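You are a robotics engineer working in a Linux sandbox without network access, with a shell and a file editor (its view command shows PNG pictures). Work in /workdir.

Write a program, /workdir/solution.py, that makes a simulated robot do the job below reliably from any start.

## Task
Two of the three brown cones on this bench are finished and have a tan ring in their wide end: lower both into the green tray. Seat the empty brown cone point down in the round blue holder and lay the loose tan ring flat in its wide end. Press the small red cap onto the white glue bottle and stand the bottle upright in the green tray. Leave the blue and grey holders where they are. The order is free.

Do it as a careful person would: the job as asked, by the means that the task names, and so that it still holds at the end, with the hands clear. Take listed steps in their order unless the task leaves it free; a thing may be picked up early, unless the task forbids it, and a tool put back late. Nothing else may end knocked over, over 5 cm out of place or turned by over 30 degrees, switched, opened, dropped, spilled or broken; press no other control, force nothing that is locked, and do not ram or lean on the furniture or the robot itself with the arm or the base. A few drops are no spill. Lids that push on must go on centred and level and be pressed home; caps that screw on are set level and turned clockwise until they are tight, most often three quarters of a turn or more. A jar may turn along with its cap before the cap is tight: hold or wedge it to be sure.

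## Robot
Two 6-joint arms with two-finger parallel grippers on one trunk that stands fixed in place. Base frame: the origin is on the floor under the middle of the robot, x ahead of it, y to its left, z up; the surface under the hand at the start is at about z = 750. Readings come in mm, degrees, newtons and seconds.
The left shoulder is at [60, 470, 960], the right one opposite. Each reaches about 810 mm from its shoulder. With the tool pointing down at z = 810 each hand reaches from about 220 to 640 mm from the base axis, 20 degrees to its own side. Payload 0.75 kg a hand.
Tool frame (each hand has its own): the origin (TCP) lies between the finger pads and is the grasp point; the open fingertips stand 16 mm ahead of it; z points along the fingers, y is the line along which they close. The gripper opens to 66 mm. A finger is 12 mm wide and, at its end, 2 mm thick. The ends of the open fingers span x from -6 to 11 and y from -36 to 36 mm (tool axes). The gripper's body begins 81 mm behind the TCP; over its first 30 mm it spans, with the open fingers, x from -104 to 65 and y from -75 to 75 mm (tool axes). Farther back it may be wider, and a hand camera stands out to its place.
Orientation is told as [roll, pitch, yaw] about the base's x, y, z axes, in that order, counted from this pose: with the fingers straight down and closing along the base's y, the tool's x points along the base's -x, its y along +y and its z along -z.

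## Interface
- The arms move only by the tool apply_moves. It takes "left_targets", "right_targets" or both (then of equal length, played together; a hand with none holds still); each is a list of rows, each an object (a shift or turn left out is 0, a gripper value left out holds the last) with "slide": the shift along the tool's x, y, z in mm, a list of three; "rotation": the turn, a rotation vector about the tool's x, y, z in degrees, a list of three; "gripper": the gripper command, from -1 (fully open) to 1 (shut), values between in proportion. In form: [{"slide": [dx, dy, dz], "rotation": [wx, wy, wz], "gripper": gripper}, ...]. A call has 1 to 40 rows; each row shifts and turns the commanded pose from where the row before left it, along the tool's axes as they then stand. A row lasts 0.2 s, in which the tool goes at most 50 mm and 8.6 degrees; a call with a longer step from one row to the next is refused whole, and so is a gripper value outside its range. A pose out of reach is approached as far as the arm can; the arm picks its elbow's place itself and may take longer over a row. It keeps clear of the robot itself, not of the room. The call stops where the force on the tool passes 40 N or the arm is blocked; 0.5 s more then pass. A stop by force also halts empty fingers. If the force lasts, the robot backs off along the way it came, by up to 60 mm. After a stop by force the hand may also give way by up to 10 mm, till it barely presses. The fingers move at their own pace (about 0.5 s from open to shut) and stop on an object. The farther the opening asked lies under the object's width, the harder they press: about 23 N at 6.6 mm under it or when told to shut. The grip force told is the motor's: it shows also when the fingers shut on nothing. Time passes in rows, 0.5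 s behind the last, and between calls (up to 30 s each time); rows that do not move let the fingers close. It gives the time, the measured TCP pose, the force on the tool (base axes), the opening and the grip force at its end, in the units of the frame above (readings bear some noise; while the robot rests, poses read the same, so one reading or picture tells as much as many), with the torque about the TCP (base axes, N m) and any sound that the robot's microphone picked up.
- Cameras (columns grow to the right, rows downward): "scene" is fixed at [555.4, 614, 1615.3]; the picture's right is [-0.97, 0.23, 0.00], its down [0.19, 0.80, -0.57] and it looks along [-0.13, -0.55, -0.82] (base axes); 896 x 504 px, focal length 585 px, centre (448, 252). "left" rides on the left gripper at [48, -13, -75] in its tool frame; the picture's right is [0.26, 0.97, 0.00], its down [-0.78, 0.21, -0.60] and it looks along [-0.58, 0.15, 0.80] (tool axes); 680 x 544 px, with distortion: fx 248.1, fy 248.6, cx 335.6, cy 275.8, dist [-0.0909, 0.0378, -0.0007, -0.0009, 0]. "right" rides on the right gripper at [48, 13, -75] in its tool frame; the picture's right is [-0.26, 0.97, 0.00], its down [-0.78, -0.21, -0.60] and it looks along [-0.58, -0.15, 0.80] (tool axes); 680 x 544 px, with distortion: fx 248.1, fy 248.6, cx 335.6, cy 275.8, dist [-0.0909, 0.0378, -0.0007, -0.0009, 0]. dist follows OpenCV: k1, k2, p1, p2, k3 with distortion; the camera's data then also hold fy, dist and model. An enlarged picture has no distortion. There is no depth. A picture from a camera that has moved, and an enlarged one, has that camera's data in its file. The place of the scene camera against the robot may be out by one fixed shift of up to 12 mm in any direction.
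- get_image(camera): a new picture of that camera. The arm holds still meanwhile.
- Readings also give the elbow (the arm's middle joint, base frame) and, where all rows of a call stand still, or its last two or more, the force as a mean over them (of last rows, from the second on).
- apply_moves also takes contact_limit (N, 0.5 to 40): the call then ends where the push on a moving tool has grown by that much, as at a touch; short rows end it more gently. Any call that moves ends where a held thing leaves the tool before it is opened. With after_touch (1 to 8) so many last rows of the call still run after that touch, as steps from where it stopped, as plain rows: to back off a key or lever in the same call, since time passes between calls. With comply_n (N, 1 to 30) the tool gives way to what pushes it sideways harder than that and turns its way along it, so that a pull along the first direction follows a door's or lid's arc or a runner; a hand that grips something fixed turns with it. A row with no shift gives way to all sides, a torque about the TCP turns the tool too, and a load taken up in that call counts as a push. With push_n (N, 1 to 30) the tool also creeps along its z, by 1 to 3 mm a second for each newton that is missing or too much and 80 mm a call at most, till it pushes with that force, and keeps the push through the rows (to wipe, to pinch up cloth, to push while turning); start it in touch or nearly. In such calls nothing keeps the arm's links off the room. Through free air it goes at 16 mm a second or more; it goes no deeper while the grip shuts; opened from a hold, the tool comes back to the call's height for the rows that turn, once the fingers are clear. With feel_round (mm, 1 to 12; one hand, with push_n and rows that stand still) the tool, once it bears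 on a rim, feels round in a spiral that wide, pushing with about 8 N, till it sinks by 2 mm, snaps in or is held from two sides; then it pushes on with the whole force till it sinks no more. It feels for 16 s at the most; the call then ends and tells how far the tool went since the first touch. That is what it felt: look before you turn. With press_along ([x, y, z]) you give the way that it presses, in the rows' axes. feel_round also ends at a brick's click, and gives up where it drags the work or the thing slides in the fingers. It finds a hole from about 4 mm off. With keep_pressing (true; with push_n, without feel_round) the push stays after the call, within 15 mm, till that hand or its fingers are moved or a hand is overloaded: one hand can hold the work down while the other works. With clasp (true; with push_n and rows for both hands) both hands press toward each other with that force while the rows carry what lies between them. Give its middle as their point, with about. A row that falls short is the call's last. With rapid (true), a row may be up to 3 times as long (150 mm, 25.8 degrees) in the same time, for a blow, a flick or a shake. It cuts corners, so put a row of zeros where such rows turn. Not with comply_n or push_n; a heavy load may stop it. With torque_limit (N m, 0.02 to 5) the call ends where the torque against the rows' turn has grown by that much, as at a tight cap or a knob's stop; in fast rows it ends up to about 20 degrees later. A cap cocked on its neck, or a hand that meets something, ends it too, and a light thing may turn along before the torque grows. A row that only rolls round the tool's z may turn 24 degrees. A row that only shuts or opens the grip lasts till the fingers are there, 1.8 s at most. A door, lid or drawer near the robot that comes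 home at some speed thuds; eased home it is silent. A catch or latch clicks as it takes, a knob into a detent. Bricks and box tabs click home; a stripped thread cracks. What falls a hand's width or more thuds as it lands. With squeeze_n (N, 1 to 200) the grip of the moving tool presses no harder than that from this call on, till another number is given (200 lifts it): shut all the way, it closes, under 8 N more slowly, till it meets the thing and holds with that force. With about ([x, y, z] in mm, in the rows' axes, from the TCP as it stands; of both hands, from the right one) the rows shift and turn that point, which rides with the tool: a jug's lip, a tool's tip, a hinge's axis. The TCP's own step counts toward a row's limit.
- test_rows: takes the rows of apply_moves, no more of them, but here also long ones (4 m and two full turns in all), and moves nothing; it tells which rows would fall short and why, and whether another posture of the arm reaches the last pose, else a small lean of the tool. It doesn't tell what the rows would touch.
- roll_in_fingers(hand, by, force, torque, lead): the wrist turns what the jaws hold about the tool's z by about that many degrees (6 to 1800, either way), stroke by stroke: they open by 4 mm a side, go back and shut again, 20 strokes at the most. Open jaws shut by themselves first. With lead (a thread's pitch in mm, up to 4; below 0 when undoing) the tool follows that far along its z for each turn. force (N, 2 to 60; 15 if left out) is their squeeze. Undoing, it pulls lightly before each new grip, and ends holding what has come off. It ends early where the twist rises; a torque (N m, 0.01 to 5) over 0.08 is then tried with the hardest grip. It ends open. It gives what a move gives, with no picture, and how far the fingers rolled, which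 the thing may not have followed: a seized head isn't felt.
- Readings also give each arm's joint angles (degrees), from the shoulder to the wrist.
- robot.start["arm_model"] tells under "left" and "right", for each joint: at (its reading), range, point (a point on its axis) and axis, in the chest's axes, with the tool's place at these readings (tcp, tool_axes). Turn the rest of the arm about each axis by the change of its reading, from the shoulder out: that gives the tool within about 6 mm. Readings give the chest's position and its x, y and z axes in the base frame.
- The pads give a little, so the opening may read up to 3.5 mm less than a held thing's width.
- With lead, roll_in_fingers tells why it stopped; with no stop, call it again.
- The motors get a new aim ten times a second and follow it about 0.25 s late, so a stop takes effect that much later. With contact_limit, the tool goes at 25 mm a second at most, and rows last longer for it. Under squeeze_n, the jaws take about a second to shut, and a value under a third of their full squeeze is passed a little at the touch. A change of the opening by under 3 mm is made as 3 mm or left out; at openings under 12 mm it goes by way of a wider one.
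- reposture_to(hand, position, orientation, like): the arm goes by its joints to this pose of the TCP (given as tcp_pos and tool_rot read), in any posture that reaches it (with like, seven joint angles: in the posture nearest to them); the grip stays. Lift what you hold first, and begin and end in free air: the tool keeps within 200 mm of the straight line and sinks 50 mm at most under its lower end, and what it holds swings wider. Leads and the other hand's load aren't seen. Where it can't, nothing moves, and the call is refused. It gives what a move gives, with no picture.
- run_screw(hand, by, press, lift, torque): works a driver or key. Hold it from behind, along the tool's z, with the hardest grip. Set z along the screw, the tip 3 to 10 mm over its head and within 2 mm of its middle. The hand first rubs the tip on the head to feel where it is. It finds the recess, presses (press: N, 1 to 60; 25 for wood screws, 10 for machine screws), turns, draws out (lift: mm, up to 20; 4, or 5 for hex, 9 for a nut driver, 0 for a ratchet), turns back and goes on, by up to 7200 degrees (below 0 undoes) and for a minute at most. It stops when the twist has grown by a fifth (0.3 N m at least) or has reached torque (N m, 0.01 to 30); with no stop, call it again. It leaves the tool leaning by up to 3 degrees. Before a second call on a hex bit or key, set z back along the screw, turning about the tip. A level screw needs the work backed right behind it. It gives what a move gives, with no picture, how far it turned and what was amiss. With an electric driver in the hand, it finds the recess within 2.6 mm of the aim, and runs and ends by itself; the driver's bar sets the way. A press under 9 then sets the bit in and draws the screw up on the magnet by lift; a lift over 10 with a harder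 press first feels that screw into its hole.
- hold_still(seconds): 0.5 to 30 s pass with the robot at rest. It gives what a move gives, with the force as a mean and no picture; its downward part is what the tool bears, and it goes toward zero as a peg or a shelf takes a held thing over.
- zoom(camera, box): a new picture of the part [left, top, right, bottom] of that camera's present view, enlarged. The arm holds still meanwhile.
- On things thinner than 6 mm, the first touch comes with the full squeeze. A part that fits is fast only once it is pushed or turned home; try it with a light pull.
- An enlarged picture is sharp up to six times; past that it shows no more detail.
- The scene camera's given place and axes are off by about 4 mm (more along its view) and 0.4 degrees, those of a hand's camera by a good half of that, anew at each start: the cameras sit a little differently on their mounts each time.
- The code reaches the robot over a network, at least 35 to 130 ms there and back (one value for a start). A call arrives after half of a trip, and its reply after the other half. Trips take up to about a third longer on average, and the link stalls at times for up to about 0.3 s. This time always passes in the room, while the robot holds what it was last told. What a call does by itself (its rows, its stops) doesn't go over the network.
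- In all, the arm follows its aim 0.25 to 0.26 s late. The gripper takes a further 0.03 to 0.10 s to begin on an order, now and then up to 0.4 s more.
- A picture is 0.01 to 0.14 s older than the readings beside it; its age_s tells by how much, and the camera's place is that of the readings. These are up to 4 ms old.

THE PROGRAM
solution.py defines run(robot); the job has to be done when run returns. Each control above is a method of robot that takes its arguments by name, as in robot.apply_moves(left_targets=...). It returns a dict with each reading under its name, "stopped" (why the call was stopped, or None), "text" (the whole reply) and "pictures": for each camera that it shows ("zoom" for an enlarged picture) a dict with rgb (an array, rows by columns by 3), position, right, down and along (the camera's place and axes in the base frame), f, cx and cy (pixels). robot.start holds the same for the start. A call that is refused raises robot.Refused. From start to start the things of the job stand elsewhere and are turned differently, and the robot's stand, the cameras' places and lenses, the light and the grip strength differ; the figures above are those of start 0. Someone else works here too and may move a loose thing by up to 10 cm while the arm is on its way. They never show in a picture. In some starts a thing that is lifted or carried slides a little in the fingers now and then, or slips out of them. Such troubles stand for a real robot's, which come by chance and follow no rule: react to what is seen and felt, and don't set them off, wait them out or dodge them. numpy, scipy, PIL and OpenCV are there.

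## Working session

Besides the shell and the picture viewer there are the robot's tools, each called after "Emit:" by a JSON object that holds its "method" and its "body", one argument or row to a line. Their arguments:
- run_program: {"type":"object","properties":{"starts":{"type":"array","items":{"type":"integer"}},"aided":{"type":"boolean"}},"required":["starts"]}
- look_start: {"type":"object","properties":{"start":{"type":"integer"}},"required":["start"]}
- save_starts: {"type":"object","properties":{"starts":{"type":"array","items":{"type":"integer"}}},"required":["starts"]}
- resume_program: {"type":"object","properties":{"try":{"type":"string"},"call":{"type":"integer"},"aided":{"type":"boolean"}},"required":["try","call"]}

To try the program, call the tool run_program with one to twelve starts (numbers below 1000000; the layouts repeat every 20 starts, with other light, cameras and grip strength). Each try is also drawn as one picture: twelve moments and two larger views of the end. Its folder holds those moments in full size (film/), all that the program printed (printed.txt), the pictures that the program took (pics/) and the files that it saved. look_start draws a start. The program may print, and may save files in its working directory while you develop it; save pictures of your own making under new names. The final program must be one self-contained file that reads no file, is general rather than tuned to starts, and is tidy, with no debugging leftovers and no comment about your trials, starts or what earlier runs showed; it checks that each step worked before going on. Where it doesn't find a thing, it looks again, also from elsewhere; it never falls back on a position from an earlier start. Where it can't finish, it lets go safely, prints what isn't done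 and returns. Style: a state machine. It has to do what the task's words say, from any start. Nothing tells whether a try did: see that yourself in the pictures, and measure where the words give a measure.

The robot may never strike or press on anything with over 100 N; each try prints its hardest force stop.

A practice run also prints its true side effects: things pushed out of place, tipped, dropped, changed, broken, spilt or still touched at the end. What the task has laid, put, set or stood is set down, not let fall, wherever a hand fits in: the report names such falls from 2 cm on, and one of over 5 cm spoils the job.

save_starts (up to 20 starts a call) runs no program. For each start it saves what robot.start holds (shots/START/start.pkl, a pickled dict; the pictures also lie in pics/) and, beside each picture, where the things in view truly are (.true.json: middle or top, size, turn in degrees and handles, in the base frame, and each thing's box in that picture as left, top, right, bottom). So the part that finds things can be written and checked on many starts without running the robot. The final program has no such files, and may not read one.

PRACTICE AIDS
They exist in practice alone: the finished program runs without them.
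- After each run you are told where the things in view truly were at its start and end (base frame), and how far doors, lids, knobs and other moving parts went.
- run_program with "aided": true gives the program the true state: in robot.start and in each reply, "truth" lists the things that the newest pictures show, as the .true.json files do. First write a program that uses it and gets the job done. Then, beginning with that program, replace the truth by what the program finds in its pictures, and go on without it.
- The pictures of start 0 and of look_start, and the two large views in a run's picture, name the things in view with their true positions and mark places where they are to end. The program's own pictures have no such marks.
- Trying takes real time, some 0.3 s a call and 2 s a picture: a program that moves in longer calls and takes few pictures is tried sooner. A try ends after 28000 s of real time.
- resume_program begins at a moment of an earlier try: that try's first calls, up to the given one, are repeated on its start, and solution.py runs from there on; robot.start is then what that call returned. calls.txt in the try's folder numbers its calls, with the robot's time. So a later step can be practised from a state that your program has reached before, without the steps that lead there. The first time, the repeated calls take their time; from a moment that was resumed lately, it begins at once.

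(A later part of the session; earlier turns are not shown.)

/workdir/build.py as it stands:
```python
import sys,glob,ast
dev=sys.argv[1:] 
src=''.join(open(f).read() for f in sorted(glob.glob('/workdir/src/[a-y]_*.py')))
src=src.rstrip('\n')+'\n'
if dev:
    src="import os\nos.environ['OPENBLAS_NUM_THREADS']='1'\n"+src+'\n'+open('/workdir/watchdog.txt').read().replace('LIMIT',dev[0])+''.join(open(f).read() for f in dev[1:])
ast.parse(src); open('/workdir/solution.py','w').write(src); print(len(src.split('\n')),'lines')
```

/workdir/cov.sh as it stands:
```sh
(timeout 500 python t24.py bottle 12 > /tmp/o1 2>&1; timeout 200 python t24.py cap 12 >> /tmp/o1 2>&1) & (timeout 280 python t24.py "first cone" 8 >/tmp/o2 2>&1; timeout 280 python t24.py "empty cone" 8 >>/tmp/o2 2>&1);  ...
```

```bash
cd /workdir && cat src/c_vision.py
```

```text
# ---------------------------------------------------------------- vision

# For log(red / green), log(blue / green) and log brightness, all against the bench top: the range
# of each colour, and how far outside it the likeness has fallen to a half.
COLOURS = {
    "brown": ((0.16, 0.45, 0.10), (-0.30, 0.08, 0.15), (-3.2, -0.9, 0.35)),
    "tan": ((0.10, 0.30, 0.06), (-0.45, -0.14, 0.06), (-1.9, -0.1, 0.3)),
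    "blue": ((-0.60, -0.17, 0.10), (0.24, 0.70, 0.10), (-2.2, -0.2, 0.4)),
    "green": ((-0.90, -0.30, 0.14), (-0.42, -0.08, 0.10), (-0.45, 0.1, 0.5)),
    "red": ((0.75, 2.00, 0.25), (-0.45, 0.15, 0.20), (-3.4, -0.6, 0.4)),
    "grey": ((-0.17, 0.00, 0.08), (-0.04, 0.12, 0.06), (-1.6, -0.25, 0.3)),
    "white": ((-0.20, 0.05, 0.15), (-0.10, 0.12, 0.10), (-1.1, 0.3, 0.3)),
    "bench": ((-0.12, 0.17, 0.03), (-0.17, 0.12, 0.03), (-1.1, 0.8, 0.12)),
    "black": ((-0.30, 0.12, 0.06), (-0.25, 0.45, 0.06), (-5.0, -1.1, 0.2)),
}
PALE = {"white": 0.08, "grey": 0.12}
GRAZING = 0.22


def sample(image, uv):
    uv = np.asarray(uv, np.float32)
    flat = uv.reshape(len(uv), -1, 2)
    values = cv2.remap(image, flat, None, cv2.INTER_LINEAR, borderMode=cv2.BORDER_REPLICATE)
    return values.reshape(uv.shape[:-1] + image.shape[2:])


def bench_colour(rgb):
    """The colour of the pale bench top, which fills much of any overview."""
    pixels = cv2.blur(rgb, (5, 5))[::3, ::3].reshape(-1, 3).astype(float) + 1
    tint = np.log(pixels / pixels[:, 1:2])
    pale = ((np.abs(tint[:, 0]) < 0.2) & (np.abs(tint[:, 2] + 0.08) < 0.25)
            & (pixels[:, 1] > 90) & (pixels.max(1) < 235))
    if pale.sum() < 200:
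        return np.array([160.0, 165.0, 150.0])
    return np.exp(np.median(tint[pale], axis=0)) * np.percentile(pixels[pale, 1], 60)


def camera_pose(picture):
    axes = np.c_[picture["right"], picture["down"], picture["along"]]
    return pose(picture["position"], Rotation.from_matrix(axes).as_matrix())


class View:
    """A picture and the camera that took it. Blinds are things that only hide others."""

    def __init__(self, picture, camera, white, blinds, viewpoint):
        self.camera, self.blinds, self.viewpoint = camera, blinds, viewpoint
        self.f = np.array([picture["f"], picture.get("fy", picture["f"])])
        self.c = np.array([picture["cx"], picture["cy"]])
        self.dist = np.array(picture.get("dist", np.zeros(5)), float)
        self.rgb = picture["rgb"]
        self.size = np.array(self.rgb.shape[1::-1])
        balanced = (cv2.GaussianBlur(self.rgb.astype(np.float32), (0, 0), 0.7) + 1.5) / white.astype(np.float32)
        self.tone = np.sqrt(balanced)
        logs = np.log(balanced)
        self.features = (logs[..., 0] - logs[..., 1], logs[..., 2] - logs[..., 1], logs[..., 1])
        self.maps = {}

    def likeness(self, colour, blur=0):
        """For each pixel, from 0 to 1, how well it fits the colour."""
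        if (colour, blur) not in self.maps:
            if blur:
                result = cv2.GaussianBlur(self.likeness(colour), (0, 0), blur)
            else:
                result = 1 / (1 + sum(((value - np.clip(value, low, high)) / soft) ** 2
                                      for value, (low, high, soft) in zip(self.features, COLOURS[colour])))
                if colour in PALE:
                    result *= np.clip(0.15 + self.coolness / PALE[colour], 0, 1)
            self.maps[colour, blur] = result
        return self.maps[colour, blur]

    def coolness(self):
        """How much bluer each pixel is than the bench around it; this tells pale things from the bench."""
        cool, pale = self.features[1] - 0.5 * self.features[0], self.likeness("bench")
        sums = [cv2.blur(cv2.blur(image, (121, 121)), (121, 121)) for image in (cool * pale, pale)]
        overall = (cool * pale).sum() / (pale.sum() + 1)
        return cv2.GaussianBlur(cool, (0, 0), 0.8) - (sums[0] + 0.2 * overall) / (sums[1] + 0.2)

    def project(self, points):
        """Pixels of the points, and which of them lie in the picture."""
        q = apply(inverse(self.camera.T), points)
        x, y = (q[..., k] / np.maximum(q[..., 2], 1.0) for k in (0, 1))
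        r2 = x * x + y * y
        k1, k2, p1, p2 = self.dist[:4]
        near = np.minimum(r2, 3.0)
        radial = 1 + k1 * near + k2 * near ** 2
        u = (x * radial + 2 * p1 * x * y + p2 * (r2 + 2 * x * x)) * self.f[0] + self.c[0]
        v = (y * radial + 2 * p2 * x * y + p1 * (r2 + 2 * y * y)) * self.f[1] + self.c[1]
        inside = (q[..., 2] > 10) & (r2 < 3.0) & (u > 3) & (v > 3) & (u < self.size[0] - 4) & (v < self.size[1] - 4)
        return np.stack([u, v], -1), inside

    def pixel(self, point):
        """The size of a pixel at the point, in mm."""
        return np.linalg.norm(point - self.camera.position, axis=-1) / self.f[0]

    def hidden(self, points, things, colour=None):
        """Which points lie behind one of the things, or in front of one of this colour."""
        eye, hidden = self.camera.position, np.zeros(len(points), bool)
        rays = unit(points - eye)
        for thing in things:
            way = thing.middle - eye
            if (way @ way - np.maximum(rays @ way, 0) ** 2 < thing.shape.radius ** 2).any():
                back = inverse(thing.T)
                limit = np.inf if thing.shape.colour == colour else 1.0
                hidden |= thing.shape.hides(apply(back, eye), apply(back, points), limit)
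        return hidden

    def covers(self, thing):
        way = apply(inverse(self.camera.T), thing.middle)
        return (np.abs(way[:2]) - 1.6 * thing.shape.radius < 0.6 * self.size / self.f * way[2]).all()


def spread(ends, out, spacing):
    """Evenly spaced points on the edges, each with its edge's outward direction."""
    reach = np.r_[0, np.cumsum(np.linalg.norm(ends[:, 1] - ends[:, 0], axis=1))]
    n = int(np.clip(reach[-1] / spacing, 8, 160))
    at = (np.arange(n) + 0.5) * reach[-1] / n
    k = np.searchsorted(reach, at) - 1
    t = ((at - reach[k]) / (reach[k + 1] - reach[k]))[:, None]
    return ends[k, 0] * (1 - t) + ends[k, 1] * t, out[k]


def silhouette(shape, eye, spacing):
    """Points on the edges that bound the shape and its hole, with directions off the shape."""
    points, outs = [np.zeros((0, 3))], [np.zeros((0, 3))]
    for part in shape.outlined:
        ends, out = part.outline(eye)
        if len(ends):
            p, out = spread(ends, out, spacing)
            free = np.ones(len(p), bool)
            for other in shape.outlined:
                if other is not part:
                    free &= np.isinf(other.entry(eye, p + 0.3 * out - eye))
            points.append(p[free])
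            outs.append(out[free])
    for rim, other in zip(shape.hole, shape.hole[::-1]):
        ends = np.stack([rim, np.roll(rim, -1, axis=0)], axis=1)
        out = unit(np.cross(ends[:, 0] - eye, ends[:, 1] - eye))
        out *= np.sign(((rim.mean(0) - rim) * out).sum(1))[:, None]
        p, out = spread(ends, out, spacing / 2)
        across = eye + (p - eye) * (other[0, 2] - eye[2]) / (rim[0, 2] - eye[2] + 1e-9)
        free = np.linalg.norm(across[:, :2], axis=1) < np.linalg.norm(other[0, :2])
        points.append(p[free])
        outs.append(out[free])
    return np.vstack(points), np.vstack(outs)


class Outline:
    """Points on a thing's outline that the view should show, given what else is there."""

    def __init__(self, view, thing, others=()):
        self.view, self.colour = view, thing.shape.colour
        self.eye, T = view.camera.position, thing.T
        points, outs = silhouette(thing.shape, apply(inverse(T), self.eye), max(2.5 * view.pixel(thing.middle), 1.0))
        self.total = max(len(points), 1)
        points, outs = apply(T, points), outs @ T[:3, :3].T
        keep = view.project(points)[1]
        if thing.shape is TRAY:
            keep &= unit(self.eye - points)[:, 2] > GRAZING
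        margin = 2.0 * view.pixel(points[keep])[:, None] * outs[keep]
        probes = np.vstack([points[keep] + margin, points[keep] - margin])
        keep[keep] = ~view.hidden(probes, [o for o in others if o is not thing], self.colour).reshape(2, -1).any(0)
        self.points, outs = points[keep], outs[keep]
        self.count = len(self.points)
        uv = view.project(self.points + 0.1 * np.eye(4, 3)[:, None])[0]
        self.uv, self.slope = uv[3], np.moveaxis(uv[:3] - uv[3], 0, -1) / 0.1
        along = np.einsum("nij,nj->ni", self.slope, np.cross(outs, self.points - self.eye))
        normal = unit(along[:, ::-1] * [1, -1])
        self.normal = normal * np.sign(np.einsum("ni,nij,nj->n", normal, self.slope, outs))[:, None]
        self.pixels_per_mm = np.linalg.norm(np.einsum("ni,nij->nj", self.normal, self.slope), axis=1)

    def flow(self):
        """How each point moves in the picture with a small nudge about the base's origin."""
        return np.concatenate([self.slope, np.radians(np.cross(self.points[:, None], self.slope))], axis=2)

    def measure(self, reach):
        """How far outward the true edge lies at each point, and how sure that is."""
        offsets = np.arange(-reach - 3, reach + 3.1, 0.5)
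        uv = self.uv[:, None] + offsets[:, None] * self.normal[:, None]
        sideways = self.normal[:, None, ::-1] * [1, -1]
        tone = sum(sample(self.view.tone, uv + k * sideways) for k in (-1, 0, 1)) / 3
        like = sum(sample(self.view.likeness(self.colour), uv + k * sideways) for k in (-1, 0, 1)) / 3
        step = np.linalg.norm(tone[:, 7:-5] - tone[:, 5:-7], axis=-1)
        inner = np.maximum(like[:, 3:-11], like[:, 1:-13])
        outer = np.minimum(like[:, 11:-3], like[:, 13:-1])
        if self.colour in PALE:
            step = np.hypot(step, 0.05 * np.maximum(like[:, 5:-7] - like[:, 7:-5], 0))
            fitting, faint = (0.2 + 0.8 * inner) * (1 - 0.5 * outer), 0.015
        else:
            fitting, faint = np.minimum(2 * inner, 1) * np.clip(1.85 - 1.7 * outer / inner, 0.1, 1), 0.04
        offsets, before, at, after = offsets[7:-7], step[:, :-2], step[:, 1:-1], step[:, 2:]
        worth = fitting * at ** 2 / (at ** 2 + faint ** 2) * (at >= before) * (at > after)
        liking = worth * (at + 0.02) ** 0.3 * np.exp(-0.5 * (offsets / reach) ** 2)
        peaks = offsets + 0.5 * np.clip(0.5 * (after - before) / np.maximum(2 * at - before - after, 1e-6), -0.5, 0.5)
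        best = np.arange(self.count), liking.argmax(1)
        return peaks[best], worth[best]

    def agreement(self):
        """From 0 to 1, how well the picture bears the outline out."""
        if self.count < 8:
            return 0.0
        offset, worth = self.measure(4)
        return float(np.mean(np.minimum(1.5 * worth, 1) * np.exp(-(offset / (1 + 0.5 * self.pixels_per_mm)) ** 4)))


class Fit:
    """Corrects a belief so that the outlines of some things meet the edges in one view."""

    def __init__(self, belief, view, things, others):
        self.belief, self.view, self.things = belief, view, list(things)
        self.others = self.things + [o for o in others if o not in self.things] + view.blinds
        self.before = [(owner, dict(vars(owner))) for owner in belief.spans]
        self.root = np.linalg.cholesky(belief.covariance)
        self.moved = np.zeros(len(self.root))
        self.remaining = np.eye(len(self.root))

    def outlines(self):
        """Each outline in sight, with how its points move for each unit of the belief's doubt."""
        camera = self.belief.levers(self.view.camera)
        for thing in self.things:
            outline = Outline(self.view, thing, self.others)
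            if outline.count >= 8:
                yield outline, outline.flow() @ ((self.belief.levers(thing) - camera) @ self.root)

    def step(self, step):
        self.moved += step
        self.belief.correct(self.root @ step)

    def search(self):
        """Lays the outlines roughly on their colours, where the doubt is too wide for edges."""
        found = [(o, flow, slice(None, None, max(1, o.count // 36))) for o, flow in self.outlines()
                 if o.colour != "black"]
        if not found:
            return
        flows = np.vstack([np.vstack(flow[some]) for _, flow, some in found])
        sizes, ways = np.linalg.svd(flows / np.sqrt(len(flows) / 2), full_matrices=False)[1:]
        ways, random = ways[:6], np.random.default_rng(0)
        mean, scatter = np.zeros(6), 1.2 * np.eye(6)
        for blur in (8, 5, 3, 2, 2):
            if sizes[0] < max(blur, 3):
                continue
            tries = mean + random.standard_normal((800, 6)) @ scatter.T
            tries[0] = mean
            score = -0.01 * ((tries + ways @ self.moved) ** 2).sum(1)
            for outline, flow, some in found:
                uv = outline.uv[some] + np.moveaxis(flow[some] @ ways.T @ tries.T, -1, 0)
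                like, depth = self.view.likeness(outline.colour, blur), 0.8 * blur * outline.normal[some]
                contrast = sample(like, uv - depth) - sample(like, uv + depth)
                score += contrast.mean(1) * min(1.0, outline.count / 40)
            best = tries[np.argsort(-score)[:32]]
            mean = best[:8].mean(0)
            scatter = 1.2 * np.linalg.cholesky(np.cov(best.T) + 1e-4 * np.eye(6))
        self.step(mean @ ways)

    def refine(self, reaches=(10, 6, 4, 3)):
        """Robust least squares. Each outline may also swell and shift a little, as no model is exact."""
        n = len(self.moved)
        for reach in reaches:
            found = list(self.outlines())
            if not found:
                break
            rows, offsets, worths, noises = [], [], [], []
            for k, (outline, flow) in enumerate(found):
                noise = 0.4 + 0.2 * outline.pixels_per_mm
                own = np.zeros((outline.count, len(found), 3))
                own[:, k] = noise[:, None] * np.c_[np.ones(outline.count), 0.5 * outline.normal]
                rows.append(np.c_[np.einsum("ni,nij->nj", outline.normal, flow), own.reshape(outline.count, -1)])
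                offset, worth = outline.measure(reach)
                offsets.append(offset)
                worths.append(worth * min(1.0, 20.0 / outline.count))
                noises.append(noise)
            J, offset, worth, noise = (np.concatenate(x) for x in (rows, offsets, worths, noises))
            step, moved = np.zeros(J.shape[1]), np.r_[self.moved, np.zeros(3 * len(found))]
            for width in (reach, reach / 2, reach / 3, reach / 4):
                weight = worth / noise ** 2 / (1 + ((offset - J @ step) / np.maximum(width, noise)) ** 2) ** 2
                information = J.T @ (J * weight[:, None]) + np.eye(len(step))
                step = np.linalg.solve(information, J.T @ (weight * offset) - moved)
            self.remaining = np.linalg.inv(information)[:n, :n]
            self.step(step[:n])
        for thing in self.things:
            outline = Outline(self.view, thing, self.others)
            thing.seen, thing.quality = outline.count / outline.total, outline.agreement()
        for rider in self.things:
            if rider.carrier in self.things and rider.seen > 0.3:
                rider.carrier.quality += max(rider.quality - rider.carrier.quality, 0) / 2

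    def keep(self):
        covariance = self.root @ self.remaining @ self.root.T
        self.belief.covariance = (covariance + covariance.T) / 2 + 1e-9 * np.eye(len(covariance))

    def undo(self):
        for owner, state in self.before:
            vars(owner).update(state, **{key: vars(owner)[key] for key in ("seen", "quality") if key in state})


def unexplained(view, colour, others):
    """The colour's likeness, without what known things account for."""
    like = view.likeness(colour) ** (1 if colour in PALE else 2)
    for other in others:
        if other.shape is not TRAY and (other.shape.colour == colour or colour in ("tan", "white")):
            for part in other.shape.parts:
                uv, inside = view.project(apply(other.T, part.points))
                if inside.any():
                    corners = np.clip(uv, -5000, 5000).round().astype(np.int32)
                    cv2.fillConvexPoly(like, cv2.convexHull(corners), 0.0)
    return like


def hunches(view, thing, others, rests, low, high):
    """Poses, best first, at which the thing's outline would fall on edges of its colour."""
    shape = thing.shape
    step = max(2.5, shape.radius / 15)
    grid = step * (box(range(20), range(20), (9.5,)) - 9.5)
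    half, top = 10 * step + shape.radius / 2, max(apply(rest, shape.points)[:, 2].max() for rest in rests)
    corners = box((-half, half), (-half, half), (0, top))
    like = unexplained(view, shape.colour, others)
    found, blurred = [], {}
    for x, y in itertools.product(*(np.arange(a + 10 * step, b + 10 * step, 20 * step) for a, b in zip(low, high))):
        anchor = np.array([x, y, BENCH_Z])
        uv, inside = view.project(anchor + np.r_[corners, grid[::21]])
        if not inside.any():
            continue
        (left, top), (right, bottom) = np.clip([uv.min(0), uv.max(0)], 0, view.size).astype(int)
        if like[top:bottom, left:right].sum() * view.pixel(anchor) ** 2 < 0.1 * shape.radius ** 2:
            continue
        blur = int(np.clip(round(0.5 * step / view.pixel(anchor)), 1, 8))
        if blur not in blurred:
            blurred[blur] = cv2.GaussianBlur(like, (0, 0), 0.8 * blur)
        for rest in rests:
            outline = Outline(view, thing.at(shifted(rest, anchor)))
            if outline.count < 8:
                continue
            some = slice(None, None, max(1, outline.count // 28))
            uv, inside = view.project(outline.points[some] + grid[:, None])
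            inner, outer = (sample(blurred[blur], uv + side * blur * outline.normal[some]) for side in (-1.3, 1.3))
            score = ((inner - outer) * inside).mean(1) * np.sqrt(outline.count / outline.total)
            found.append((score.max(), shifted(rest, anchor + grid[score.argmax()])))
    best = []
    for score, T in sorted(found, key=lambda item: -item[0]):
        alike = sum(np.linalg.norm(apply(T, shape.centre) - apply(B, shape.centre)) < shape.radius / 2 for B in best)
        if score > 0.08 and alike < 4 and len(best) < 12:
            best.append(T)
    return best


def merit(thing):
    return thing.quality * min(1.0, 0.4 + thing.seen) * (thing.seen > 0.2)


def astray(thing):
    return thing.seen > 0.15 and thing.quality < 0.28


def try_out(view, trial, slack, others, riders=(), search=False):
    """Fits a trial pose, along with what rides on the thing, without changing what is believed."""
    belief = Belief()
    belief.restart(trial, slack)
    copies = [Thing(rider.name, rider.shape, rider.local, trial) for rider in riders]
    fit = Fit(belief, view, [trial] + copies, others)
    if search:
        fit.search()
    fit.refine((6, 4, 3))
    return trial


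def grounded(view, thing, others):
    """Whether the view shows bench or tray around the thing, as opposed to the room beyond."""
    points = loop(thing.shape.radius + 12, BENCH_Z) + thing.middle * [1, 1, 0]
    uv, inside = view.project(points)
    inside &= ~view.hidden(points, others + view.blinds + [thing])
    ground = np.maximum(*(sample(view.likeness(colour), uv) for colour in ("bench", "green")))
    return inside.sum() < 6 or ground[inside].mean() > 0.45


def detect(view, thing, riders, others, rests, low, high):
    """The thing at poses that fit the view, between two corners of the bench.

    If something rides on it, that is looked for instead, as it stands out better.
    """
    mark, offset = (riders[0], riders[0].local) if riders else (thing, np.eye(4))
    rests = [shifted(rest @ offset, -apply(rest @ offset, mark.centre) * [1, 1, 0]) for rest in rests]
    slack = [0.15 * thing.shape.radius + 3] * 2 + [2, 0.5, 0.5, 12]
    for T in hunches(view, mark, others, rests, low, high):
        trial = try_out(view, thing.at(T @ inverse(offset)), slack, others, riders)
        if (low < trial.middle[:2]).all() and (trial.middle[:2] < high).all() and grounded(view, trial, others):
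            yield trial
```

```bash
cd /workdir && cat dev_log.py dev_fault.py ck.py d2.py watchdog.txt; python build.py 2400 dev_log.py && time timeout 400 python d2.py 19 0 | tail -3
```

```text
import pickle,time,io
np.set_printoptions(precision=1,suppress=True,linewidth=200)
_LOG=open('log.txt','w'); _N=[0]; _T0=time.time(); _LAST={}
def L(*a): print(*a,file=_LOG,flush=True)
_SHAPES={k:v for k,v in list(globals().items()) if isinstance(v,Shape)}
for _s in (1,-1): _SHAPES['BLADES%d'%_s]=BLADES[_s]; _SHAPES['KNUCKLES%d'%_s]=KNUCKLES[_s]
def _plain(w,view):
    def ref(b): return None if b is None else ('arm',b.side) if isinstance(b,Arm) else ('thing',b.name)
    def own(o):
        if o is w.scene: return ('scene',)
        for h,a in w.arms.items():
            if o is a.camera: return ('camera',h)
        return ref(o)
    return dict(cov=w.belief.covariance.astype(np.float64),spans=[(own(o),s.start,s.stop) for o,s in w.belief.spans.items()],scene=w.scene.local,
        arms={h:dict(q=a.q,errors=a.errors,opening=a.opening,held=a.held and a.held.name,camera=a.camera.local) for h,a in w.arms.items()},
        things={n:dict(local=t.local,carrier=ref(t.carrier),wit=t.witnesses) for n,t in w.things.items()},
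        cam=view.camera.carrier.side if view.camera.carrier else 'scene',meta=view.meta,truth=_LAST.get('truth'))
_vinit=View.__init__
def _vi(self,picture,*a,**k): _vinit(self,picture,*a,**k); self.meta={k:v for k,v in picture.items() if k!='rgb'}
View.__init__=_vi
_TN={CONE:('finished cone','brown cone'),RING:('tan ring',),CAP:('glue bottle cap',),BOTTLE:('glue bottle',),TRAY:('green packing tray',),BLUE_HOLDER:('cone holder',),GREY_HOLDER:('cone holder',)}
def _err(t):
    c=[x for x in _LAST.get('truth') or [] if x['name'] in _TN[t.shape] and 'centre' in x]
    if not c: return ''
    x=min(c,key=lambda x:np.linalg.norm(t.middle-x['centre'])); return ' e%s t%d/%d'%(np.round(t.middle-x['centre']).astype(int),tilt(t.T),x['tilt'])
_look=World.look
def _lk(w,view,wanted=None):
    _N[0]+=1; st=_plain(w,view); pickle.dump(st,open('s%03d.pkl'%_N[0],'wb')); cv2.imwrite('s%03d.png'%_N[0],view.rgb[...,::-1])
    t0=time.time(); r=_look(w,view,wanted); job=_LAST['job']
    L(' look %d %s %.1fs'%(_N[0],st['cam'],time.time()-t0),' | '.join('%s %.1f %.2f%s'%(n[:4],t.seen,t.quality,_err(t) if t in (job.thing,job.host) else '') for n,t in w.things.items() if t.seen>0.1 or t in (job.thing,job.host)),'MOVED' if r else '',[t.name for t in r] or '')
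    a=view.camera.carrier
    if a and job.thing: L('     errors',a.errors,'in tool',apply(inverse(a.T),job.thing.middle),'axis',(a.T[:3,:3].T@job.thing.T[:3,2]*100).round(),'doubt %.1f'%w.belief.doubt(job.thing,job.host if a.held else a))
    im=(255*(view.rgb/255.)**0.7).astype(np.uint8); al=list(w.things.values())+view.blinds
    for t in list(w.things.values())+[b for b in view.blinds if b.name=='finger' and b.carrier is a]:
        if not view.covers(t): continue
        o=Outline(view,t,al)
        if o.count<1: continue
        off,ww=o.measure(4)
        for uv,d,k in zip(o.uv,off,ww):
            x,y=np.round(uv).astype(int); im[max(y,0):y+2,max(x,0):x+2]=(0,255,0) if k>0.4 and abs(d)<1.5 else (255,0,255)
    cv2.imwrite('a%03d.jpg'%_N[0],im[...,::-1])
    return r
World.look=_lk
_find=World.find
def _fd(w,view,name,near=None):
    t0=time.time(); r=_find(w,view,name,near); t=w.things.get(name)
    L('  find',name,r,'%.1fs'%(time.time()-t0),*(('%.2f'%t.trust,t.middle,_err(t)) if r else ())); return r
World.find=_fd
_fs=World.follow_slide
def _fsl(w,view,t):
    T=t.local; _fs(w,view,t)
    if t.local is not T: L('  SLIDE',apply(t.local,t.centre)-apply(T,t.centre),difference(t.local,T)[3:])
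World.follow_slide=_fsl
class _Rob:
    def __init__(s,r): s._r=r; s.start=r.start; s.Refused=r.Refused; s.n=0
    def __getattr__(s,k):
        f=getattr(s._r,k)
        def g(**a):
            r=f(**a); s.n+=1
            if 'truth' in r and r.get('pictures'): _LAST['truth']=r['truth']
            if 't' in r: _LAST['t']=r['t']
            if k in('apply_moves','reposture_to'):
                tx=r['text']
                odd=[l for l in tx.split('\n') if not l.startswith(('t:','left_','right_','chest','left joints allow','right joints allow'))]
                if r['stopped'] or odd: L('   !!',s.n,k,r['stopped'],' / '.join(odd)[:300],r.get('heard'))
            return r
        return g
_move=Arm.move
def _mv(a,T,pace=20,tolerance=np.inf):
    n=a.robot.n; r=_move(a,T,pace,tolerance); L('   move %s calls %d..%d miss %.1f'%(T[:3,3],n+1,a.robot.n,r),difference(a.T,T),'F',np.array(a.reply[a.side+'_force'])); return r
Arm.move=_mv
_probe=Arm.probe
def _pb(a,T):
    r=_probe(a,T); L('   probe call %d short %.1f'%(a.robot.n,r),difference(a.T,T),'F',np.array(a.reply[a.side+'_force'])); return r
Arm.probe=_pb
_grip=Arm.grip
def _gp(a,o,**k): _grip(a,o,**k); L('   grip',o,'->',a.opening,a.reply[a.side+'_gripper_force'])
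Arm.grip=_gp
_press=Arm.press
def _pr(a,T,*x,**k):
    send=a.send
    def sd(*y,**z): send(*y,**z); L('    press',a.robot.n,difference(a.T,T),'cmd',a.command-a.q,'F',np.array(a.reply[a.side+'_force']),a.opening)
    a.send=sd
    try: return _press(a,T,*x,**k)
    finally: del a.send
Arm.press=_pr
def _wrap(name):
    f=getattr(Job,name)
    def g(self):
        L('==',name,self.thing and self.thing.name,'call',self.world.robot.n,'t',_LAST.get('t'),'real %d'%(time.time()-_T0))
        try: r=f(self)
        except Trouble as e: L('TROUBLE',e); raise
        way=self.pick if name=='choose' and r==self.approach else self.place if name=='carry' else None
        if way: L('   way',self.thing.name,self.arm.side,'%.1f'%way.cost,way.q.round())
        return r
    g.__name__=name; setattr(Job,name,g)
for _n in 'survey choose approach grip carry lower thread press release check recover finish put_back nudge give_up review'.split():
    if hasattr(Job,_n): _wrap(_n)
def run(robot):
    job=Job(_Rob(robot)); _LAST['job']=job; job.run()


import os
_START=int(re.search(r'start(\d+)',os.getcwd())[1])
# start number -> (thing, when); tens digit picks the case
_CASES={0:('cap','aim'),1:('cap','lift'),2:('ring','lift'),3:('ring','hover'),4:('first cone','mid'),5:('empty cone','mid'),6:('bottle','lift'),7:('bottle','hover'),8:('empty cone','askew'),9:('ring','off'),10:('cap','hover'),11:('empty cone','lift'),12:('cap','mid'),13:('ring','mid'),14:('bottle','mid'),15:('empty cone','hover')}
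_CASE=_CASES.get((_START-1000)//20) if _START>=1000 else None
_DONE=[]
def _drop(job):
    _DONE.append(1); L('FAULT',_CASE); job.arm.grip(KINDS[job.thing.name].opening); job.arm.grip(0); raise Trouble('stopped: slipped (injected)')
def _due(job,when): return _CASE==(job.thing.name,when) and not _DONE
def _inject(name,before):
    f=getattr(Job,name)
    def g(self): before(self); return f(self)
    g.__name__=name; setattr(Job,name,g)
def _carry(job):
    if _due(job,'lift'): _drop(job)
    if _due(job,'mid'):
        a=job.arm; spots=[job.thing.middle*[1,1,0]+r*level(h) for r in (70,100,130) for h in range(0,360,30)]
        spots=[s for s in spots if s[0]>370]
        cloud=np.vstack([apply(t.T,t.shape.cloud) for t in job.things.values() if job.thing not in (t,t.carrier)])
        a.move(shifted(a.T,(930-a.T[2,3])*UP))
        if job.thing.shape is BOTTLE and _START%2: spots=[job.host.position*[1,1,0]+[x,y,0] for x in (-60,-30) for y in (-60,0,60)]
        for s in sorted(spots,key=lambda s:-min(np.linalg.norm(cloud[:,:2]-s[:2],axis=1).min(),90)+0.05*np.linalg.norm(s[:2]-job.thing.middle[:2])):
            h=bearing(s-a.shoulder)+(_START*37)%90-45; dip={CONE:85,RING:70}.get(job.thing.shape,30)
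            T=pose(s+900*UP,aim(h,dip)); q,c=postures(a,np.array([[T,shifted(T,-60*UP)]]))
            if c[0]<np.inf: break
        travel(job.world,a,q[0,0])
        a.move(shifted(a.T,(800-apply(job.thing.T,job.thing.shape.points)[:,2].min())*UP))
        _drop(job)
def _lower(job):
    if _due(job,'hover'): _drop(job)
    if _due(job,'askew'): _DONE.append(1); job.place=job.place._replace(pose=shifted(job.place.pose,7*UP)@pose(R=rot_z(30-wrap(bearing(job.place.pose[:3,0]),60))))
    if _due(job,'off'): _DONE.append(1); job.place=job.place._replace(pose=shifted(job.place.pose,np.array([9,7,8])))
_inject('carry',_carry); _inject('lower',_lower)
if _CASE==('cap','aim'):
    _pb0=Arm.probe
    def _pb1(a,T):
        if not _DONE:
            _DONE.append(1); L('FAULT aim'); d=4.5*unit((a.held.position-a.camera.position)*[1,1,0])@rot_z(90*(_START%4))
            a.move(shifted(a.T,d),8,1.0); T=shifted(T,d)
        return _pb0(a,T)
    Arm.probe=_pb1
if _CASE:
    _first={'cap':['first cone','second cone','cap'],'bottle':['first cone','second cone','cap','bottle'],'ring':['first cone','empty cone','ring'],'empty cone':['first cone','empty cone'],'first cone':['first cone']}[_CASE[0]]
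    _choose=Job.choose
    def _ch(self):
        for n in STEPS:
            if n not in _first: self.attempts[n]=99
        return _choose(self)
    _ch.__name__='choose'; Job.choose=_ch
"""judge runs from the last truth in the logs is not possible unaided; print digest of troubles per start"""
import sys,glob,re
for d in sorted(glob.glob('/workdir/runs/'+sys.argv[1]+'_*'),key=lambda d:int(d.split('start')[1])):
    try: L=open(d+'/log.txt').read().split('\n')
    except OSError: continue
    ev=[]; state=''
    for n,l in enumerate(L,1):
        if l.startswith('=='): state=' '.join(l.split(' call')[0].split()[1:])
        if l.startswith('TROUBLE'): ev.append('%d T[%s] %s'%(n,state,l[8:60]))
        elif 'SLIDE' in l:
            v=[float(x) for x in re.findall(r'-?\d+\.?\d*',l)]
            if sum(x*x for x in v[:3])>36: ev.append('%d slide[%s] %s'%(n,state,v))
        elif ' find ' in l and 'True' in l and n>12: ev.append('%d re[%s] %s'%(n,state,re.sub(r'True \S+','',l.strip()[5:]).replace('  ',' ')))
        elif 'pop' in l: ev.append('%d POP'%n)
        elif ' move ' in l and float(re.search(r'miss (\S+)',l).group(1))>4.5: ev.append('%d miss[%s] %s'%(n,state,l[l.index('calls'):][:60]))
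    print(d.split('_')[-1],'looks',len(glob.glob(d+'/s*.pkl')))
    for e in ev[:14]: print('    ',e)
from lib import *
class Fake:
    class Refused(Exception): pass
    def __init__(s,start): s.start=start
ims=[]
for s in [int(a) for a in sys.argv[1:]] or (0,3,4,7,8,12,13,14,16,19):
    d=f'runs/007_start{s}/'; log=pickle.load(open(d+'log.pkl','rb')); st=pickle.load(open(f'shots/{s}/start.pkl','rb')); tr=truth_things(s)
    w=World(Fake(st)); files=[f[:-4] for f in sorted(glob.glob(d+'pics/*.png'))[3:]]
    log.insert(1,('scene',log[0][1],None)); print('start',s)
    doubt=lambda:[n for n in KINDS if n not in w.things or w.things[n].trust<1]
    for k,(f,(cam,state,_)) in enumerate(zip(files,log)):
        if k==1: continue
        t0=time.time()
        for h,a in w.arms.items(): a.note(state[h])
        v=w.view(cam,loadpic(f)); D=doubt(); w.look(v); t1=time.time()
        got=[n for n in KINDS if n in D+doubt() and w.find(v,n)]
        l='  %-5s %.1f'%(cam,time.time()-t1)
        for n,t in w.things.items():
            e=min([np.linalg.norm((t.position-x.position)[:2]) for x in tr.values() if x.shape is t.shape],default=-1)
            l+='|%s %.1f %.2f %.1f%s%s'%(n[:2],t.seen,t.quality,t.trust,'*'*(n in got),' !%d'%e if e>20 else '')
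        print(l); ims.append(draw(v,list(w.things.values())))
tile(ims[:6],3,'pics/m.png',0.6)
import os as _os, threading as _th, sys as _sys
def _dog():
    print('WATCHDOG'); _sys.stdout.flush(); _os._exit(3)
_t=_th.Timer(LIMIT,_dog); _t.daemon=True; _t.start()
1999 lines
  scene 2.4|tr 1.0 0.98 0.9*|bl 1.0 0.69 0.7*|gr 0.9 0.73 0.7*|fi 0.7 0.99 0.9*|se 1.0 1.00 0.9*|em 0.7 0.91 0.9*|ri 1.0 0.76 0.8*|bo 1.0 0.74 0.7*
  left  1.5|tr 0.7 0.89 1.8|bl 0.4 0.98 1.5|gr 0.1 0.00 0.7|fi 1.0 0.95 1.8|se 1.0 0.88 1.8|em 0.0 0.00 0.9|ri 0.0 0.00 0.8|bo 0.7 0.54 1.3
  right 0.7|tr 0.7 0.92 2.7|bl 0.4 1.00 2.3|gr 0.6 0.81 1.5|fi 0.0 0.00 1.8|se 1.0 0.85 2.6|em 0.8 0.90 1.8|ri 0.0 0.00 0.8|bo 1.0 0.46 1.7
real	0m10.430s
user	0m10.340s
sys	0m0.084s
```

```bash
cd /workdir && python build.py 2400 dev_log.py dev_fault.py && (time bash cov.sh) 2>&1 | tail -20
```

```text
2050 lines
B.BB__ ..BT_. BBBB.B BBBBB. BB_BB_ BB__B. BBBB_B .B__BB _BBBBT BT.BBB ___BBB 
 bottle bench [0.82 0.82] tray [0.18 0.18] 0.25757575757575757 22.28776502609253
BBBB.B BBBBBB BBBBBB B..BBB BBBBBB BBB_BB .BBBB. BBB.BB B.BB.. BBBBBB BBBBBB .B.BBB 
 cap bench [0.85 0.85] tray [0. 0.] 0.013888888888888888 14.225038766860962
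__TT_T T_T_T_ TT_TT_ TTTT__ ___._T _TT___ ______ T_TTTT 
 first cone bench [0. 0.] tray [0.47 0.47] 0.9791666666666666 44.135695457458496

 empty cone bench [0.75 0.75] tray [nan nan] 0.0 6.619702100753784

real	0m51.392s
user	1m27.057s
sys	0m0.992s
```

```bash
cd /workdir && cat t24.py cov.sh
```

```text
from rp import *
import re
name=sys.argv[1]; hostn={'bottle':'tray','cap':'bottle','empty cone':'blue holder','ring':'empty cone'}.get(name,'tray')
rng=np.random.default_rng(1); res=[]; t0=time.time()
for d in sorted(glob.glob('/workdir/runs/015*'))[:int(sys.argv[2])]:
    txt=open(d+'/log.txt').read(); m=re.search('== carry '+name,txt)
    if not m: continue
    k=int(re.search(r' look (\d+) ',txt[m.start():])[1]); w,v,st=load(d,k); t=w.things[name]; host=w.things[hostn]; a0=t.middle.copy()
    for a in w.arms.values():
        a.held=None; a.q=solutions(a.shoulder,pose(a.shoulder + 265 * level(-60 * a.outward) + 90 * UP, aim(-60 * a.outward, 85)))[0]; a.T=a.true(a.q); a.opening=66
    cloud=cKDTree(np.vstack([apply(o.T,o.shape.cloud) for o in w.apart_from(t)])); edge=w.things['blue holder'].position[0]-50
    line=''
    while len(line)<6:
        p=a0+(host.position-a0)*rng.random()+rng.normal(size=3)*35; rest=KINDS[name].fallen[rng.integers(24)]
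        t.carrier=None; t.local=shifted(rest,[p[0],p[1],750]); 
        if cloud.query(apply(t.T,t.shape.cloud))[0].min()<5 or p[0]<edge+15 or w.holder_of(t): continue
        w.put(t); way=plan_transfer(w,t,host); anyp=any(next(picks(w,a,t),None) for a in w.arms.values())
        res.append((w.in_tray(t),bool(way),anyp)); line+=('T' if way else 't' if anyp else '_') if w.in_tray(t) else ('B' if way else 'b' if anyp else '.')
    print(line,end=' ',flush=True)
r=np.array(res); print("\n",name,"bench",r[~r[:,0],1:].mean(0),'tray',r[r[:,0],1:].mean(0),r[:,0].mean(),time.time()-t0)
(timeout 500 python t24.py bottle 12 > /tmp/o1 2>&1; timeout 200 python t24.py cap 12 >> /tmp/o1 2>&1) & (timeout 280 python t24.py "first cone" 8 >/tmp/o2 2>&1; timeout 280 python t24.py "empty cone" 8 >>/tmp/o2 2>&1); wait; cat /tmp/o1 /tmp/o2 | grep -v "Warn\|ret = \|r=np"
```

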